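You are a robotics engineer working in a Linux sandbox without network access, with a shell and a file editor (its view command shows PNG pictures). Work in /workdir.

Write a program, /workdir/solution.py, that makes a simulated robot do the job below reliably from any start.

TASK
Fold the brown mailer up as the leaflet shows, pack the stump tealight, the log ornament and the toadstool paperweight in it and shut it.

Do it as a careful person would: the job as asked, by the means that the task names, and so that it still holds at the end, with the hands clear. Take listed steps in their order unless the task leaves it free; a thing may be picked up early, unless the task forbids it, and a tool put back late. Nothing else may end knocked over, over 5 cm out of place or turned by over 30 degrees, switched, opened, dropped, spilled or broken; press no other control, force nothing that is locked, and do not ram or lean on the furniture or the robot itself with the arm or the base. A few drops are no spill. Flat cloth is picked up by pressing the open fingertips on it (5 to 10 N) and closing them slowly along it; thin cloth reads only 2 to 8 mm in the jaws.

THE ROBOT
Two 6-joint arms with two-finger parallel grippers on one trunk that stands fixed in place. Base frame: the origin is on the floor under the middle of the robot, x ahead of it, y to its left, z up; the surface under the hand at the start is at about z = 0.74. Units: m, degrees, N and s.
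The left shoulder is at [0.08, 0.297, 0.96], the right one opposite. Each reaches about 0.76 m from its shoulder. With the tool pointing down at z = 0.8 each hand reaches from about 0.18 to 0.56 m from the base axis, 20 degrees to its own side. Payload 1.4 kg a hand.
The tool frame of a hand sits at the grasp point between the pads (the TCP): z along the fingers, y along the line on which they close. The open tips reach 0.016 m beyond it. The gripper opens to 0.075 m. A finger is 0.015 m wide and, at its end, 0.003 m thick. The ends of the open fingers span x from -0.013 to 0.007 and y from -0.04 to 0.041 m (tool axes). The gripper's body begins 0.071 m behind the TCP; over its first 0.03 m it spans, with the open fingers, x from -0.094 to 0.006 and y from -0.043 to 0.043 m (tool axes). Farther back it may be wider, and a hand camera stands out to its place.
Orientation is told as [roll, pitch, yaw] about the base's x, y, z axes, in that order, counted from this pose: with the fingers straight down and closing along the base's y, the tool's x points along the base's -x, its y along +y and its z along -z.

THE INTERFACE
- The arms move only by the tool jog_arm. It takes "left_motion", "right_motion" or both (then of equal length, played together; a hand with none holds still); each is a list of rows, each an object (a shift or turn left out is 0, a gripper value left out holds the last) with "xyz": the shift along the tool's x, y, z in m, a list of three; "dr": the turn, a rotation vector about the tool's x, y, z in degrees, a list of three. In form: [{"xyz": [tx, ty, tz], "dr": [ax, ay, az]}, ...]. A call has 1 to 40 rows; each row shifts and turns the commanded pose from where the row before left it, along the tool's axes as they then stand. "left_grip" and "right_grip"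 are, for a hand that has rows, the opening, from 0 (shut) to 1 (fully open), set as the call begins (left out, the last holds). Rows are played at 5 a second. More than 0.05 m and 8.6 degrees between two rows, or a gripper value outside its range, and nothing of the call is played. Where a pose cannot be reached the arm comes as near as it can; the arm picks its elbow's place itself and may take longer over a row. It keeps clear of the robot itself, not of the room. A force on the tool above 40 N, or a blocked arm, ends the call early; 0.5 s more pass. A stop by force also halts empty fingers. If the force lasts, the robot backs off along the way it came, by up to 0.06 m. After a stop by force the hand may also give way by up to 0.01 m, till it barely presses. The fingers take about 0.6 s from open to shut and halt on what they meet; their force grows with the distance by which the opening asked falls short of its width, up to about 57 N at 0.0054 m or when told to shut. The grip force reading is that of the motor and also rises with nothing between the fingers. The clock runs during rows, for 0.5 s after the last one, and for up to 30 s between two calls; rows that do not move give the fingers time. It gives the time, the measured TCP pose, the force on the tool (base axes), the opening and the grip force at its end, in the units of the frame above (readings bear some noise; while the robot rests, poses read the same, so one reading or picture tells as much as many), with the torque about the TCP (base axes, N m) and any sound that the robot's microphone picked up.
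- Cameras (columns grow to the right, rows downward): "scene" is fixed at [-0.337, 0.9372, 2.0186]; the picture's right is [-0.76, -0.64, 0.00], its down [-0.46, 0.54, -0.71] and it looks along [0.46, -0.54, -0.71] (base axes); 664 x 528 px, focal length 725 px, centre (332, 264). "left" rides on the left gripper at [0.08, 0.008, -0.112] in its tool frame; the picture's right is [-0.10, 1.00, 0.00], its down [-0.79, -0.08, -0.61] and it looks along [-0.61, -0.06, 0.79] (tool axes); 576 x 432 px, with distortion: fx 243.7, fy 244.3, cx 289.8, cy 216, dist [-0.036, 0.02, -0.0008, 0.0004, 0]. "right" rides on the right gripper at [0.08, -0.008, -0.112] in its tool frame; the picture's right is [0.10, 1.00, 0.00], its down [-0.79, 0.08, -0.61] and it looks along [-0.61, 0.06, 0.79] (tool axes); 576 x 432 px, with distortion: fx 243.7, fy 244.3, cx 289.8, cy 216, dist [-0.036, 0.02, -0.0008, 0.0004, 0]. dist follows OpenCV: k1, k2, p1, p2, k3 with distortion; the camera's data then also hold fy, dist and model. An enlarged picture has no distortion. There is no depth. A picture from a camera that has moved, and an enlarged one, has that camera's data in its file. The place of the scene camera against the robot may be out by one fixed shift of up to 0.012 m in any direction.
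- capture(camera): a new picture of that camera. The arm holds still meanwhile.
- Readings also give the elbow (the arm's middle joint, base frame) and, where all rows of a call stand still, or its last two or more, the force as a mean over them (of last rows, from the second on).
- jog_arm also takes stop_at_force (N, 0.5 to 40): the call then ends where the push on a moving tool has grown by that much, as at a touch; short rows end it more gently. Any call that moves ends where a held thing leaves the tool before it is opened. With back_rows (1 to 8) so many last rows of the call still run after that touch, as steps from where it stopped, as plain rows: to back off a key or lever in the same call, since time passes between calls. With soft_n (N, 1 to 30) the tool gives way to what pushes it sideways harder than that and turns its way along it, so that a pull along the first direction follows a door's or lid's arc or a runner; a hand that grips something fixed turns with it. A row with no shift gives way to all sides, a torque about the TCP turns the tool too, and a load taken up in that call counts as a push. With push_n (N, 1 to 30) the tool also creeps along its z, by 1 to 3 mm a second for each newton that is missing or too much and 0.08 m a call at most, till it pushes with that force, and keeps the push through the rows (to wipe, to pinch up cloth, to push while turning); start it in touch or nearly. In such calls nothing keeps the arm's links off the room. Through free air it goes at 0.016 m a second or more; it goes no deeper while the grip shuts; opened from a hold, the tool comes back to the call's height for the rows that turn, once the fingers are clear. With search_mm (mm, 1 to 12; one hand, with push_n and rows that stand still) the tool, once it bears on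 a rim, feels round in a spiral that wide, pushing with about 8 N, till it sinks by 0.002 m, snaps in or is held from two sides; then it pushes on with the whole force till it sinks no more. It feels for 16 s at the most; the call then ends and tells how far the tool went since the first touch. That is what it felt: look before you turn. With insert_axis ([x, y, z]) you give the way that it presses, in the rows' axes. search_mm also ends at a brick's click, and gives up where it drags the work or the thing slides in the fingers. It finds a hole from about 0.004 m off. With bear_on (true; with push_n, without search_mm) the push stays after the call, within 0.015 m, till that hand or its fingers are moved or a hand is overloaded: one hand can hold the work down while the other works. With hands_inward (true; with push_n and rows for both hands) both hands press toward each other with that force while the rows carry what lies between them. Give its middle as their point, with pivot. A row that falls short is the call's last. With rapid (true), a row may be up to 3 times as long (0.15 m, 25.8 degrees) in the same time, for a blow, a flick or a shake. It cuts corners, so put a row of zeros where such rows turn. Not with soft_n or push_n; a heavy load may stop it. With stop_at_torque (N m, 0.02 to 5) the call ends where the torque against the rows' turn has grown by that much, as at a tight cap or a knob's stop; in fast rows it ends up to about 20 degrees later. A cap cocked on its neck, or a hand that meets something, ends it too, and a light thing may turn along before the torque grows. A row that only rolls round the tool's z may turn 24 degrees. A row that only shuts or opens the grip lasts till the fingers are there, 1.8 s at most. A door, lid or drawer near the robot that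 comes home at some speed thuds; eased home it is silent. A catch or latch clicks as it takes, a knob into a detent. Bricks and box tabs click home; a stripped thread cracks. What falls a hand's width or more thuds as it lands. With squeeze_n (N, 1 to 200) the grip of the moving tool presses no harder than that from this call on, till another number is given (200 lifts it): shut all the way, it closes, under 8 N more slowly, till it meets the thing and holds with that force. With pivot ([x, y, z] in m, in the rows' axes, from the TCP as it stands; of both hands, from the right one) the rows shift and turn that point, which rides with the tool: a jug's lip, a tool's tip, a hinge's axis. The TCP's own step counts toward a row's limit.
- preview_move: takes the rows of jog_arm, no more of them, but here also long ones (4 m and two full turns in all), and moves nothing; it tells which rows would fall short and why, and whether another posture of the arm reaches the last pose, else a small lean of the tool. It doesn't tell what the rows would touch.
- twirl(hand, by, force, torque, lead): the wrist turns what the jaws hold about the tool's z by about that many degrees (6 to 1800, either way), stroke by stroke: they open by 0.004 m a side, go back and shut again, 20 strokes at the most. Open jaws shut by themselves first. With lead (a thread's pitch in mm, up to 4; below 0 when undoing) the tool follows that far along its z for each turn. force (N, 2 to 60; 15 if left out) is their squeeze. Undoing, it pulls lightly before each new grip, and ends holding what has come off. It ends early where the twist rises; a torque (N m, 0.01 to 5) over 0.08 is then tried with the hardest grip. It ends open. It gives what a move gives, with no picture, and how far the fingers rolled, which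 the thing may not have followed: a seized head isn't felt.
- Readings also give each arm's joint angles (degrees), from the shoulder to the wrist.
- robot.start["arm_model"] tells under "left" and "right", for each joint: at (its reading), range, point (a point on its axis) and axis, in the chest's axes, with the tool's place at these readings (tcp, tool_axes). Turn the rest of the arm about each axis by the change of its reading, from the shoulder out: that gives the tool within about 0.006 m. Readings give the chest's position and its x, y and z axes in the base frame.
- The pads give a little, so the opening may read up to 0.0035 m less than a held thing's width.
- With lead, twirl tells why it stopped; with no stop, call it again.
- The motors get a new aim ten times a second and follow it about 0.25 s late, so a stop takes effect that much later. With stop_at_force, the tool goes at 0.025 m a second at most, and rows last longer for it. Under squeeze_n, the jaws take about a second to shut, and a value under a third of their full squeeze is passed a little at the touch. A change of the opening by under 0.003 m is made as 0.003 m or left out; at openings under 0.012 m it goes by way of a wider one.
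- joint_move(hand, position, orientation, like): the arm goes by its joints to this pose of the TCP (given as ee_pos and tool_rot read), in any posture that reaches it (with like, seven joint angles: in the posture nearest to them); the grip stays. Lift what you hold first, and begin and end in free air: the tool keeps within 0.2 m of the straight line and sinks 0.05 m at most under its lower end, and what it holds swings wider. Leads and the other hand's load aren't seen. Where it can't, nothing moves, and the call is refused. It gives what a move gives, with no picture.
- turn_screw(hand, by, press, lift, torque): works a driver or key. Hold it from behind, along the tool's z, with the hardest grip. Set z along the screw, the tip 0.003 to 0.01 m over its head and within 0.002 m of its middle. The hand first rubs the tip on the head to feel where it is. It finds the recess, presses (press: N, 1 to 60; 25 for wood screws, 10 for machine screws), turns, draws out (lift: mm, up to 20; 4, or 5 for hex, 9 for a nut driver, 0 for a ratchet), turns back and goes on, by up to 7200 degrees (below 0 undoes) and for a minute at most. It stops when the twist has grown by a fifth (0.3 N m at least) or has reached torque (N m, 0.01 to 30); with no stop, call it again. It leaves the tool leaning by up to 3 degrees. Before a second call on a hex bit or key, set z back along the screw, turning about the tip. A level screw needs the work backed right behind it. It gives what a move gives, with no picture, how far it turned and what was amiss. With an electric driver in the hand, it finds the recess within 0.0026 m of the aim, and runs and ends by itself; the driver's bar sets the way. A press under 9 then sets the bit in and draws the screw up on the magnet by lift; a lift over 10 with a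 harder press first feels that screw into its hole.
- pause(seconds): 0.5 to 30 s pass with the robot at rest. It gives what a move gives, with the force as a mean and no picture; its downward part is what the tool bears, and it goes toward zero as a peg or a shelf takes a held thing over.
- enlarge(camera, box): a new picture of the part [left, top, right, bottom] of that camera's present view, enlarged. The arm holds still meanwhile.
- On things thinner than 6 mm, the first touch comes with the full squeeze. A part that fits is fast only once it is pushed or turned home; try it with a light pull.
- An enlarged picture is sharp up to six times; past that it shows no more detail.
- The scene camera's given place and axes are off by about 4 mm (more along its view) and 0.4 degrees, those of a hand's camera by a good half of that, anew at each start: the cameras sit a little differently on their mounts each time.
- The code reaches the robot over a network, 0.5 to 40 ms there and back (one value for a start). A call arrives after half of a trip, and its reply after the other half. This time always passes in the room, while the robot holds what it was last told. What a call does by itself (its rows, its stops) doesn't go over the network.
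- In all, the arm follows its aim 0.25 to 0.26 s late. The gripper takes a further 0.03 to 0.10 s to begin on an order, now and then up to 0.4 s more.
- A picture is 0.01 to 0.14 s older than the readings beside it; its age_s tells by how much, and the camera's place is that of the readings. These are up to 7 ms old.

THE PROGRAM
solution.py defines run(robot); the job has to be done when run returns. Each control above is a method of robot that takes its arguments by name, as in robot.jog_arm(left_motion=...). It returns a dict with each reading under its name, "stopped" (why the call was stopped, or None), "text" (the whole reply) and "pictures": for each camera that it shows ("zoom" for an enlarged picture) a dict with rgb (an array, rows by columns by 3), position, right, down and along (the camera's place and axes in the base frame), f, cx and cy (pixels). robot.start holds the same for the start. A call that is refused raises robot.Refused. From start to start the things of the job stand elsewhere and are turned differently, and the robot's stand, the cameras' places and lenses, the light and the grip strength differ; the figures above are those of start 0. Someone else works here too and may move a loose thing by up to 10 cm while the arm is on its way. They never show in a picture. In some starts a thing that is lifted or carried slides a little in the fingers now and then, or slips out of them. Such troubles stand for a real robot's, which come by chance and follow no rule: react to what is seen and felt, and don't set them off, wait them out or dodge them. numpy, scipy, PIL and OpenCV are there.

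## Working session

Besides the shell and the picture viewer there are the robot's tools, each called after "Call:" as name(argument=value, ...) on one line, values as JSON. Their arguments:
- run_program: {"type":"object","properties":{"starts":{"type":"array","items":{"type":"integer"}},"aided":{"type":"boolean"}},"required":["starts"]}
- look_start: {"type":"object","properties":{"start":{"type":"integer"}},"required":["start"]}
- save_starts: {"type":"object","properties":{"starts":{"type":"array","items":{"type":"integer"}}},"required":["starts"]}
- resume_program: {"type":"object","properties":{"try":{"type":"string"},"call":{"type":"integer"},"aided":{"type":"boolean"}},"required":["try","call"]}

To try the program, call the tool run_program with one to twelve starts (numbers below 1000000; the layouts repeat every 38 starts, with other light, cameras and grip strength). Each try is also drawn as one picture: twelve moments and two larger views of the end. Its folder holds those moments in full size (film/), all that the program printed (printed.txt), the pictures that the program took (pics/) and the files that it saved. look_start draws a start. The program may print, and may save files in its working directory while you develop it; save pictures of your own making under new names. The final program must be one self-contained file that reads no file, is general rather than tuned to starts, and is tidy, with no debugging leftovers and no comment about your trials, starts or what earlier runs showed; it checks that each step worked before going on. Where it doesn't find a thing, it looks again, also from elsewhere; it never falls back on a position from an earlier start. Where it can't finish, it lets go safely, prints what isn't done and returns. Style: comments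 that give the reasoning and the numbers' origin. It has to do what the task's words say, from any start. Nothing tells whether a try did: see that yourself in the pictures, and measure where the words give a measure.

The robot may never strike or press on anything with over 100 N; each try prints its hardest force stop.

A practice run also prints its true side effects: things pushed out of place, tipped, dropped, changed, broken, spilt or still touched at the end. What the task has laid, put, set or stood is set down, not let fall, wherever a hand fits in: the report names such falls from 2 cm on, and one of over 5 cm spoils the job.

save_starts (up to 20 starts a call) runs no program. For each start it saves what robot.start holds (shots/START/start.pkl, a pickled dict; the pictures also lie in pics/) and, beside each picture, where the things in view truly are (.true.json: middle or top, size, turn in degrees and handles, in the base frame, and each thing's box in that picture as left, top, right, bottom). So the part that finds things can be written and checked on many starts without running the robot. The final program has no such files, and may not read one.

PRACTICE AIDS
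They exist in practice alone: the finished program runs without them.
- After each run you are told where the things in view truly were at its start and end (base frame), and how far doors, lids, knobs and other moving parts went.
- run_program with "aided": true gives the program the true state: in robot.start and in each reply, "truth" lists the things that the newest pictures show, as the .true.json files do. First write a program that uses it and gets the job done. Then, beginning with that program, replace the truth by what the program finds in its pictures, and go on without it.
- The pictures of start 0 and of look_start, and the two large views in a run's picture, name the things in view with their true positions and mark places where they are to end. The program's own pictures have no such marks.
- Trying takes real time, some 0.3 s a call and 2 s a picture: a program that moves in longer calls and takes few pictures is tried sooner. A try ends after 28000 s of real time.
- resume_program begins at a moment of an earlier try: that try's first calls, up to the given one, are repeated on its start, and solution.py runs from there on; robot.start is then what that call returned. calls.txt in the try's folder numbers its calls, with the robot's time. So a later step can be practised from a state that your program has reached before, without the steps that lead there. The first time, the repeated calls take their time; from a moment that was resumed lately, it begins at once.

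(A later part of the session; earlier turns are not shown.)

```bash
        """Draw the back wall upright by its wing. While it leans, its ear's corner stands under the side wall's top."""
        def pose(ahead, out, z=108):
            return self.at(hand, ahead, out, z, 0, 20, 45)
        self.move({hand: [pose(20, 190, 135), pose(130, 175, 115), pose(130, 105)]}, grip={hand: 0})
        self.move({hand: [pose(46, 105)]}, step=15)
        self.move({hand: [pose(85, 105), pose(85, 175, 125), pose(20, 190, 135)]}, step=25)
        self.expect({'back': 84})

    def crease_top(self, hand):
        """Bend the narrow top of the side wall over with a flat finger. Left to itself the next crease
        gives first, and the tabs then never reach their slots."""
        outer, inner = self.side_angles(hand)

        def press(out, z, inward=0, down=0):
            return self.at(hand, 0, out, z, 0, 30, 55, force=(0, -inward, -down))
        self.move({hand: [self.at(hand, 0, 225, 115, 0, 15, 50), self.on_side(hand, outer, inner, 55, gap=25, radius=22),
                          self.on_side(hand, outer, inner, 55, gap=6, radius=18)]}, grip={hand: 0})
        self.move({hand: [self.on_side(hand, angle, inner + more, 55, force=force, radius=18)
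                          for angle, more, force in ((55, 3, 1), (72, 6, 2), (90, 12, 3))]}, step=15)
        for stage in ((77, 76, 4, 4), (73, 68, 5, 9), (70, 60, 4, 15), (70, 57, 3, 22)):
            self.move({hand: [press(*stage)]}, step=15)
        self.move({hand: [press(72, 68), press(100, 85), press(160, 85), self.at(hand, 0, 215, 100, 0, 15, 55)]}, step=25)

    def roll_side(self, hand):
        """Roll the inner wall down with one finger, squeeze the two walls together, push the inner one
        home and press the top till the tabs click into the base."""
        def astride(z, outward=0, down=0, out=95, tip=TIP):
            return self.at(hand, 0, out, z, 0, 30, -10, tip, (0, outward, -down))

        def on_top(z, out=89, force=None):
            return self.at(hand, -4, out, z, 0, 30, force=force)
        finger = np.array([0, -29, 17.5])
        self.move({hand: [self.at(hand, 0, 225, 110, 0, 15, 55), self.on_side(hand, 44, 70, 50, finger, gap=30)]}, grip={hand: 58})
        roll = ((44, 70, 50, 0), (70, 75, 42, 1), (90, 82, 28, 2), (90, 100, 10, 3), (90, 115, 0, 3), (90, 130, 0, 3), (90, 145, 0, 3))
        self.move({hand: [self.on_side(hand, outer, inner, turned, finger, force) for outer, inner, turned, force in roll]}, step=12)
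        self.move({hand: [astride(18, 0, 2)]}, grip={hand: 40}, rest=1)
        self.pinch(hand, 20, 6, 25, rest=10)
        self.brace(4, 24)
        self.move({hand: [astride(16, 8, 3)]}, step=12)
        finger = np.array([0, -13, 17.5])
        self.move({hand: [astride(15, 8, 4, 85, finger)]}, grip={hand: 26}, step=3, rest=2)
        for stage in ((14, 10, 7), (13, 11, 10), (12, 11, 13)):
            self.move({hand: [astride(*stage, 85, finger)]}, step=10)
        self.move({hand: [astride(14, 0, 0, 85, finger)]}, step=20)
        self.brace(0, 18)
        self.move({hand: [self.at(hand, 0, 90, 18, 0, 30)]}, grip={hand: 35})
        self.move({hand: [on_top(85, 91)]})
        self.move({}, grip={hand: 0}, rest=2)
        self.move({hand: [on_top(64)]}, step=10)
        self.move({hand: [on_top(64, force=(0, 0, -20))]}, step=12)
        self.move({hand: [on_top(68), self.at(hand, -15, 95, 100, 0, 30), self.at(hand, -40, 190, 140, 30, 20, 10)]}, step=25)

    def lock_side(self, hand, _):
        end, clicks = END[hand], self.clicks
        with self.front_clamped(OTHER[hand]):
            if self.angle('back') < 82:
                self.straighten_back(hand)
            self.crease_top(hand)
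            self.roll_side(hand)
        if self.clicks > clicks:
            self.expect({panel + end: 90 for panel in ('outer', 'top', 'inner', 'front ear', 'back ear')} | {'back': 88}, 2)
        else:
            self.expect({'outer' + end: 48, 'top' + end: 45, 'inner' + end: 45})

    # -------------------------------------------------------------------- the lid

    def hinge(self):
        """(ahead, z) of the lid's crease."""
        return (54, CARD / 2) + 59 * toward(self.angle('back'))

    def wing(self, hand, _):
        """Sweep a wing round with one finger, then pinch it flat on the lid."""
        lid, finger = self.hinge()[0] + 1, np.array([0, -30.5, 16])

        def sweep(angle, gap=3, radius=36):
            return self.at(hand, lid - radius * sin(angle) + gap * cos(angle), 82.2 + radius * cos(angle) + gap * sin(angle),
                           102, 90, 68, 0, finger)

        def astride(out):
            return self.at(hand, lid - 2, out, 102, 90, 68, 0)
        with self.front_clamped(OTHER[hand]):
            self.move({hand: [self.at(hand, 20, 210, 125, 80, 50, 0), sweep(0, 22, 90), sweep(0, 22)]}, grip={hand: 58})
            for angle in (15, 45, 75, 105, 128):
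                self.steer(hand, sweep(angle), finger, (-3 * cos(angle), -3 * sin(angle), 0), 5, step=14)
            self.relax(hand)
            self.move({hand: [astride(52)]}, step=10)
            self.move({}, grip={hand: 0}, rest=9, squeeze_n=15)
            self.expect({'wing' + END[hand]: 93 if 4.5 < self.opening(hand) < 9 else 45})
            self.move({}, grip={hand: 58}, rest=2)
            self.move({hand: [astride(75), astride(150), self.at(hand, -20, 200, 135, 70, 35, 0)]}, step=20)

    @contextmanager
    def pinned(self, hand):
        """Press on the top of a side wall, where the lid does not come down."""
        def pin(z, force=None):
            return self.at(hand, 0, 91, z, 0, 20, 42, force=force)
        self.move({hand: [self.at(hand, -10, 165, 130, 0, 20, 42), pin(82)]}, grip={hand: 0})
        self.steer(hand, pin(68), TIP, (0, 0, 0), 2, step=10)
        self.move({hand: [pin(61), pin(63, (0, 0, -22))]}, step=7, swing=3)
        yield
        self.relax(hand)
        self.move({hand: [pin(66)]}, step=12)
        self.move({hand: [self.at(hand, -10, 130, 105, 0, 20, 42)]})

    def crease_tuck(self, hand):
        """Grip the tuck flap and bend it to 130 degrees. The wrist turns only so far, so the lid leans back meanwhile."""
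        def grip(lid, tuck, radius=29, out=-20):
            ahead, z = self.hinge() + 105 * upright(lid) + radius * upright(lid + tuck)
            return self.at(hand, ahead, out, z, 90, 40, -(lid + tuck))

        def back(lid):      # what the lid's crease asks for
            return np.array([3.7 * cos(lid), 0, 3.7 * sin(lid)])
        lid, tuck = self.angle('lid'), self.angle('tuck')
        self.move({hand: [self.at(hand, 30, 190, 215, 85, 50, 0), self.at(hand, self.hinge()[0], 90, 225, 90, 45, 0), grip(lid, tuck, 60)]},
                  grip={hand: 45})
        self.move({hand: [grip(lid, tuck)]}, step=15)
        self.pinch(hand, 40, 1, 5)
        self.move({hand: [pressing(hand, grip(lid, tuck), TIP, self.bench()[0] @ back(lid))
                          for lid, tuck in ((-3, 22), (-12, 52), (-25, 85), (-36, 110))]}, step=15)
        self.steer(hand, grip(-47, 131), TIP, back(-47), 4, step=12)
        self.relax(hand)
        self.move({hand: [grip(-33, 100), grip(-18, 72)]}, step=15)
        self.move({}, grip={hand: 30}, rest=2)
        self.expect({'lid': -18, 'tuck': 67})
        self.move({hand: [grip(-18, 70, 72, 10), self.at(hand, 40, 25, 220, 90, 50, -25)]}, step=25)

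    def lower_lid(self, hand):
        """Push the lid over from behind, so that it comes to rest about a third shut."""
        def on_lid(lid, lever, gap=3, moment=0):
            ahead, z = self.hinge() + lever * upright(lid) + gap * upright(lid - 90)
            push = moment / lever * upright(lid + 90)
            return self.at(hand, ahead, 8, z, 90, 48, 0, HEEL, (push[0], 0, push[1]))
        self.move({hand: [self.at(hand, 115, 20, 200, 90, 58, 0), self.at(hand, 118, 12, 135, 90, 50, 0)]}, grip={hand: 0})
        self.move({hand: [on_lid(lid, lever, 4, 300) for lid, lever in ((-20, 75), (-5, 75), (10, 75), (25, 72), (42, 68), (54, 65))]}, step=15)
        self.steer(hand, on_lid(65, 65), HEEL, np.insert(3.4 * upright(155), 1, 0), 3, step=10)
        self.relax(hand)
        self.move({hand: [on_lid(lid, 65) for lid in (55, 40, 25)] + [self.at(hand, 20, 10, 170, 90, 48, 0)]}, step=15)
        self.expect({'lid': 33})

    def tuck_in(self, hand):
        """With one finger on the lid and one on the tuck flap, fold the flap well under, turn the two
        about the lid's crease till the flap is behind the front wall, and press the lid home."""
        def astride(lid, tuck, on_tuck, on_lid, above=0):
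            ridge = self.hinge() + 105 * upright(lid)
            near = ridge + on_tuck * upright(lid + tuck) + 2 * upright(lid + tuck - 90)
            far = ridge - on_lid * upright(lid) + 2.5 * upright(lid - 90)
            (ahead, z), span = (near + far) / 2, far - near
            return self.at(hand, ahead, 8, z + above, 90, 48, -np.degrees(np.arctan2(span[1], span[0])), HEEL), np.linalg.norm(span)

        def press(lid, tilt, force=None, gap=2.5):
            ahead, z = self.hinge() + 50 * upright(lid) + gap * upright(lid - 90)
            return self.at(hand, ahead, 8, z, 90, 48, -tilt, HEEL + (0, 35 * -SIDE[hand] * SIDE['right'] * -1, 0), force)
        self.move({hand: [astride(self.angle('lid'), 67, 42, 42, above)[0] for above in (35, 4)]}, grip={hand: 72}, step=20)
        for *stage, ahead, down in ((48, 67, 43, 41, -1, 2), (48, 85, 43, 45, 0, 2), (48, 102, 42, 50, 1, 2),
                                    (49, 118, 40, 55, 1, 2), (59, 118, 40, 55, 0, 3), (70, 118, 40, 55, 0, 3)):
            pose, opening = astride(*stage)
            self.steer(hand, pose, HEEL, (ahead, 0, -down), 2.5, reach=15, grip={hand: opening}, step=8)
        self.relax(hand)
        self.move({hand: [press(lid, tilt, (-1, 0, -down)) for lid, tilt, down in ((72, 20, 6), (75, 5, 6), (82, 0, 8), (90, 0, 12))]},
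                  grip={hand: 70}, step=6, swing=6)
        self.expect({'lid': 90, 'tuck': 90}, 3)
        self.move({hand: [press(90, 0, gap=3), press(90, 0, gap=25), self.at(hand, -20, 190, 150, 60, 30, 0)]}, step=15, rest=10)

    def shut(self, _):
        with self.pinned('left'):
            if self.angle('tuck') < 50:
                self.crease_tuck('right')
            if self.angle('lid') < 25:
                self.lower_lid('right')
            self.tuck_in('right')
E
sed -i 's/HEEL + (0, 35 \* -SIDE\[hand\] \* SIDE\[.right.\] \* -1, 0)/HEEL + (0, 35, 0)/' src/g_fold.py; grep -n "HEEL + " src/g_fold.py
cat > src/h_job.py <<'E'


# --------------------------------------------------------------------- the job

EAR_IN = 65


class Job(Folder):
    """The steps in the leaflet's order, each checked in pictures and tried again if need be."""

    def survey(self, *doubtful):
        with suppress(Missed):
            self.stand_by()
        self.note_things(self.measure(*doubtful))

    def achieve(self, what, action, done, doubtful=(), station=None, tries=4):
        for attempt in range(tries):
            if station is not None:
                self.bring(station)
            try:
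                action(attempt)
            except Missed:
                self.withdraw()
            self.survey(*doubtful)
            if done():
                return
        raise Failed(what)

    def plan_stations(self):
        """Where the mailer is worked on. The arms bend a crease well only if it runs ahead between
        them, so the lid first lies to the side that is nearer, and then away from the robot."""
        self.lid_hand = 'left' if self.mailer[2] > -90 else 'right'
        self.front_hand, side = OTHER[self.lid_hand], SIDE[self.lid_hand]
        edge = min(x for x in range(100, 600, 5) if self.inside_table((x, 0)) > 0)
        foot = self.rear_at(np.arange(-100, 101, 5)).min()
        # A side flap reaches 220 mm from the middle, and the base 93 mm.
        self.first = np.array([max(min(390, foot - 235), edge + 95, 350), -35 * side, 90 * side - 90.])
        self.second = np.array([max(420, edge + 85), 0, -90.])

    def zone(self, station):
        """Points of the table that the card and the low hands will still pass over."""
        places = list(self.route(station))
        lanes = [(self.second, y) for y in range(-270, 271, 30)]
        if station is self.first:
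            places += list(np.linspace(self.first, self.second, 12))
            lanes += [(self.first, y * SIDE[self.lid_hand]) for y in range(-240, 331, 30)]
        angles = {} if station is self.first else self.belief.angles()
        card = np.concatenate([card_points(place, angles)[::3] for place in places])
        hands = [place[:2] + (x, y) for place, y in lanes for x in (-45, 0, 45)]
        return cKDTree(np.r_[card[card[:, 2] < TABLE + 30, :2], hands])

    def handle(self, name, action):
        """Do something with a thing. If that goes wrong, get clear and look for it again."""
        try:
            action()
        except Missed:
            self.withdraw()
            if not self.search(name):
                raise Failed('find the ' + name)

    def clear_way(self, station):
        zone = self.zone(station)
        for _ in range(10):
            gaps = {name: zone.query(place[:2])[0] for name, place in self.things.items()}
            in_way = [name for name in gaps if gaps[name] < 50]
            if not in_way:
                return
            name = max(in_way, key=lambda name: abs(self.things[name][1]))
            self.handle(name, lambda: self.park(name, zone))
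            self.survey()
        raise Failed('clear the table for the folding')

    def bring(self, station, slack=(35, 35, 10)):
        """Have the mailer at its station, with the things out of the way."""
        for _ in range(7):
            self.clear_way(station)
            if (abs(self.mailer - station) < slack).all():
                return
            try:
                if self.angle('back') < 30:
                    self.slide_blank(station)
                elif self.angle('front') > 55 and self.angle('lid') < 15:
                    self.shift_box(station)
                else:
                    return
            except Missed:
                self.withdraw()
            self.survey()
        raise Failed('move the mailer to where both arms reach it')

    def put_in(self, name):
        for _ in range(6):
            self.bring(self.second)
            if self.packing(name, self.things[name], self.obstacles(name))[0] < 0:
                self.handle(name, lambda: self.park(name, self.zone(self.second)))
            else:
                self.handle(name, lambda: self.pack(name))
            self.survey()
            if name not in self.things:
                return
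        raise Failed('pack the ' + name)

    def set_up(self):
        self.calibrate()
        self.explore()
        self.share_out()
        self.plan_stations()
        self.survey()
        self.bring(self.first, (15, 20, 5))

    def walls(self):
        angle = self.angle
        self.achieve('start the front and back walls', self.start_walls, lambda: angle('front') > 12 and angle('back') > 6,
                     (('base', 'back'), 'base', 'front'), self.first)
        self.achieve('fold the back wall up', self.back_wall, lambda: angle('back') > 65, ('back', 'back ear+', 'back ear-'), self.first)
        self.achieve('fold the front wall up', self.front_wall, lambda: angle('front') > 65, ('front', 'front ear+', 'front ear-'))
        self.bring(self.second, (20, 20, 5))

    def all_ears(self):
        for hand in HANDS:
            ears = 'back ear' + END[hand], 'front ear' + END[hand]
            self.achieve('fold the ears in', partial(self.ears, hand), lambda: min(map(self.angle, ears)) > EAR_IN,
                         (*ears, 'front', 'back'), self.second)

    def outer_walls(self):
        for hand in HANDS:
            side = 'outer' + END[hand], 'inner' + END[hand]
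            self.achieve('fold the outer walls up', partial(self.raise_side, hand), lambda: self.angle(side[0]) > 22, side, self.second, 6)

    def inner_walls(self):
        for hand in HANDS[::-1]:
            side = 'outer' + END[hand], 'top' + END[hand], 'inner' + END[hand]
            clicks = self.clicks
            self.achieve('roll the inner walls down', partial(self.lock_side, hand),
                         lambda: self.clicks > clicks and self.angle(side[0]) > 80, side[:1], self.second)

    def contents(self):
        for name in SHAPES:
            self.put_in(name)

    def wings(self):
        for hand in HANDS[::-1]:
            wing = 'wing' + END[hand]
            self.achieve('fold the wings in', partial(self.wing, hand), lambda: self.angle(wing) > 78, (wing,), self.second)

    def lid(self):
        self.achieve('shut the lid', self.shut, lambda: self.angle('lid') > 84, ('lid', 'tuck'), self.second)

    STEPS = ('set_up', 'walls', 'all_ears', 'outer_walls', 'inner_walls', 'contents', 'wings', 'lid')


def run(robot):
    job = Job(robot)
    try:
        for step in job.STEPS:
            getattr(job, step)()
    except Failed as failure:
        job.withdraw()
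        print('Not done: could not', failure)
E
sed -i 's/^import cv2$/from contextlib import contextmanager, suppress\nfrom functools import partial\n\nimport cv2/' src/a_geom.py
cat > dev/x0.py <<'E'


# ---- development helpers
import builtins, pickle, time, sys, traceback
np.set_printoptions(precision=1, suppress=True, linewidth=200)
_log = open('log.txt', 'w')
_states = open('states.pkl', 'wb') if _log.name == 'log.txt' else None
def log(*a): builtins.print(*a, file=_log, flush=True)
TN = {'front wall': 'front', 'back wall': 'back', 'lid': 'lid', 'tuck flap': 'tuck'}
for _a, _e in (('right', '+'), ('left', '-')):
    TN.update({_a + ' front ear': 'front ear' + _e, _a + ' back ear': 'back ear' + _e, _a + ' outer wall': 'outer' + _e, _a + ' wall top': 'top' + _e, _a + ' inner wall': 'inner' + _e, _a + ' wing': 'wing' + _e, _a + ' lid wing': 'wing' + _e})
def true_angles(r):
    d = {TN.get(t['name'][13:], t['name']): t['now'] for t in r.get('truth', []) if 'now' in t}
    m = true_mailer(r)
    return d if m is None else {**d, 'base': m[3]}
def true_mailer(r):
    for t in r.get('truth', []):
        if t['name'] == 'brown mailer': return np.array([t['centre'][0] * 1000, t['centre'][1] * 1000, t['yaw'], t['tilt']])
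def true_things(r): return {t['name']: np.r_[np.array(t['centre']) * 1000, t['yaw'], t['tilt']] for t in r.get('truth', []) if t['name'] in SHAPES}
def abbr(k): return k.replace('front ear', 'fe').replace('back ear', 'be').replace('outer', 'o').replace('inner', 'i').replace('top', 't').replace('wing', 'w').replace('front', 'F').replace('back', 'B')
def short(d, lim=1.5): return ' '.join('%s%d' % (abbr(k) + ':', round(d[k])) for k in CREASES if k in d and abs(d[k]) > lim)
def ints(a): return '-' if a is None else '(' + ','.join('%d' % round(k) for k in a) + ')'
STATE = None; UNTIL = None
class Spy:
    def __init__(s, robot): s.robot = robot; s.n = 0; s.start = s.last = robot.start; s.Refused = robot.Refused; s.angles = {}; s.things = {}
    def __getattr__(s, name):
        def call(**kw):
            r = getattr(s.robot, name)(**kw); s.n += 1; s.last = r; s.angles.update(true_angles(r)); s.things.update(true_things(r))
            odd = [l for l in r['text'].split('\n') if l and not l.startswith(('time', 'left_', 'right_', 'chest', 'stops so far', 'left joints allow', 'right joints allow'))]
            if odd and name not in ('capture', 'enlarge'): log('!! #%d' % s.n, name, len(kw.get('left_motion', kw.get('right_motion', ()))), ' | '.join(odd)[:300])
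            return r
        return call
class Lab(Job):
    step = 0
    def __init__(s, robot):
        super().__init__(Spy(robot))
        if STATE: s.restore()
    def state(s):
        return pickle.dumps({**{k: v for k, v in s.__dict__.items() if k not in ('robot', 'reply', 'last_fit', 'belief')}, 'call': s.robot.n, 'belief': s.belief.__dict__, 'scene0': {**s.scene0, 'rgb': s.scene0['rgb'].shape}})
    def mark(s, name):
        log('MARK', name, s.robot.n, '%.0fs' % s.reply['time']); open('mark_%s.pkl' % name, 'wb').write(s.state())
    def restore(s):
        import zlib, base64
        d = pickle.loads(zlib.decompress(base64.b64decode(STATE))); s.belief.__dict__.update(d.pop('belief')); s.robot.n = d.pop('call'); s.__dict__.update(d)
        s.scene0['rgb'] = np.zeros(s.scene0['rgb'], np.uint8)
    def move(s, paths, *a, **kw):
        f = sys._getframe(1)
        while f.f_code.co_name in ('steer', 'pinch', '<lambda>', 'brace'): f = f.f_back
        for h, w in paths.items():
            m = min(joint_margin(h, *p) for p in w)
            if m < 0: log('   MARGIN', f.f_code.co_name, h, round(m), [None if joints(h, *p) is None else ints(joints(h, *p)[0]) for p in w if joint_margin(h, *p) == m][:1])
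        pickle.dump((s.robot.n, s.state()), _states); _states.flush()
        try: super().move(paths, *a, **kw)
        finally: s.say(f.f_code.co_name + ':%d' % s.robot.n, list(paths) or list(kw.get('grip', ())))
    def say(s, tag, hands=()):
        r = s.reply; o = ['  %.0fs' % r['time'], tag]; W, og = s.bench()
        for h in hands:
            m = np.array([1, SIDE[h], 1]); p, R = s.goal[h]
            o += [h[0].upper(), ints(m * (W.T @ (p + R @ TIP - og))) + '>' + ints(s.spot(h)), 'F' + ints(-m * (W.T @ s.force(h))), 'w%.1f' % s.opening(h)]
        log(*o, '|', short(true_angles(r)), ints(true_mailer(r)), *[k[0] + ints(v) for k, v in true_things(r).items() if 'take' in tag or 'pack' in tag or 'park' in tag or 'set_down' in tag])
    def shot(s, u=0, v=0, z=20, radius=130):
        return s.look('scene', s.scene_box(s.place((u, v, z)), radius))
    def look(s, camera, box=None):
        v = super().look(camera, box); v.call = s.robot.n
        pickle.dump(dict(view={**{k: x for k, x in v.__dict__.items() if k not in ('warmth', 'hue')}, 'rgb': cv2.imencode('.png', v.rgb)[1]}, state=s.state(), angles=dict(s.robot.angles), things=dict(s.robot.things),
                         reply={k: x for k, x in s.robot.last.items() if k != 'pictures'}), open('view%03d.pkl' % s.robot.n, 'wb'))
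        return v
    def observe(s, view, *a, **kw):
        sh = super().observe(view, *a, **kw); s.shares = getattr(s, 'shares', '')[-80:] + ' %.2f' % sh
        return sh
    def calibrate(s):
        super().calibrate(); log('CAL', s.shares, ints(s.mailer), ints(true_mailer(s.robot.start)), s.hues)
    def plan_stations(s):
        super().plan_stations(); log('PLAN', s.first, s.second, 'foot', s.rear_at(np.arange(-300, 301, 100)), 'table y', s.table[:, 1].min(), s.table[:, 1].max(), {k[0]: (ints(v), s.hand_for[k][0], ints(s.robot.things.get(k))) for k, v in s.things.items()})
    def measure(s, *d, **kw):
        s.shares = ''; m0 = s.mailer; n = s.robot.n + 1; views = super().measure(*d, **kw); tr = s.robot.angles; a = s.belief.angles()
        log('SEE', n, s.shares, ints(s.mailer), 'moved', ints(s.mailer - m0), ' '.join('%s=%d/%s' % (abbr(k), round(a[k]), round(tr[k]) if k in tr else '?') for k in dict.fromkeys(k for g in d for k in np.atleast_1d(g))),
            '| err', short({k: v - tr[k] for k, v in a.items() if k in tr}, 5.5))
        return views
    def achieve(s, what, action, *a, **kw):
        def act(k): log('TRY', what, k, s.robot.n); action(k)
        super().achieve(what, act, *a, **kw)
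    def withdraw(s): log('!! WITHDRAW', [f.name + ':%d' % f.lineno for f in traceback.extract_tb(sys.exc_info()[2])][-4:]); super().withdraw()
    def park(s, name, zone): log('PARK', name, ints(s.things[name])); super().park(name, zone)
    def pack(s, name): log('PACK', name, ints(s.things[name])); super().pack(name)
    def search(s, name): log('!! SEARCH', name); return super().search(name)
def run(robot):
    s = Lab(robot)
    try:
        for k in range(s.step, len(s.STEPS)):
            s.step = k; s.mark(s.STEPS[k])
            if s.STEPS[k] == UNTIL: return
            getattr(s, s.STEPS[k])()
        s.shot(0, 0, 50, 120); log('DONE', s.robot.n, '%.0fs' % s.reply['time'], short(s.robot.angles))
    except Failed as e: s.withdraw(); log('FAILED', e); print('FAILED', e)
    except Exception: log('CRASH', traceback.format_exc()); print('CRASH')
E
./build.sh none 2>&1 | tail -3; touch dev/none.py; ./build.sh none; python3 -c "exec(open('solution.py').read().replace(\"open('log.txt', 'w')\",'sys.stdout'))"
```

```text
480:            return self.at(hand, ahead, 8, z, 90, 48, -tilt, HEEL + (0, 35, 0), force)
cat: dev/none.py: No such file or directory
```

```bash
cd /workdir; ls; wc -l src/*.py dev/x0.py; cat build.sh resume.sh L
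```

```text
L
LL
LS
__pycache__
build.sh
col.py
dev
dry.py
fit0.py
fit1.py
fit2.py
fit3.py
fits.pkl
geo.py
model.py
mont.py
pics
rect.py
resume.sh
runs
sheet.py
shots
solution.py
src
src_053
start0
t1.py
t2.py
t3.py
t_find.py
t_probe.py
t_stiff.py
t_table.py
t_things.py
v
vw.py
   245 src/a_geom.py
   119 src/b_belief.py
   365 src/c_vision.py
   194 src/d_motion.py
   124 src/e_watch.py
   187 src/f_porter.py
   498 src/g_fold.py
   159 src/h_job.py
    96 dev/x0.py
  1987 total
#!/bin/bash
# usage: build.sh devfile...   (no argument: the final program)
cd /workdir; cat src/*.py > solution.py; if [ $# -gt 0 ]; then cat dev/x0.py >> solution.py; for f in "$@"; do cat dev/$f.py >> solution.py; done; fi; python3 -m py_compile solution.py
#!/bin/bash
# usage: resume.sh runprefix mark|callnumber devfile...
cd /workdir; r=$(ls -d runs/$1* | head -1); m=$2; shift; shift; ./build.sh "$@"
python3 - <<F
import zlib,base64,pickle
if '$m'.isdigit():
    f=open('$r/states.pkl','rb'); b=None
    while True:
        try: n,x=pickle.load(f)
        except EOFError: break
        if n==int('$m'): b=x
else: b=open('$r/mark_$m.pkl','rb').read()
open('solution.py','a').write('\nSTATE=%r\n'%base64.b64encode(zlib.compress(b)))
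print('$r','call',pickle.loads(b)['call'])
F
#!/bin/bash
# L run-prefix [from-pattern]: log without the calibration part
for d in /workdir/runs/$1*; do echo "== $d"; awk -v p="${2:-^mailer|^MARK}" 'f; $0~p{f=1}' $d/log.txt | cut -c1-${W:-210}; done
```

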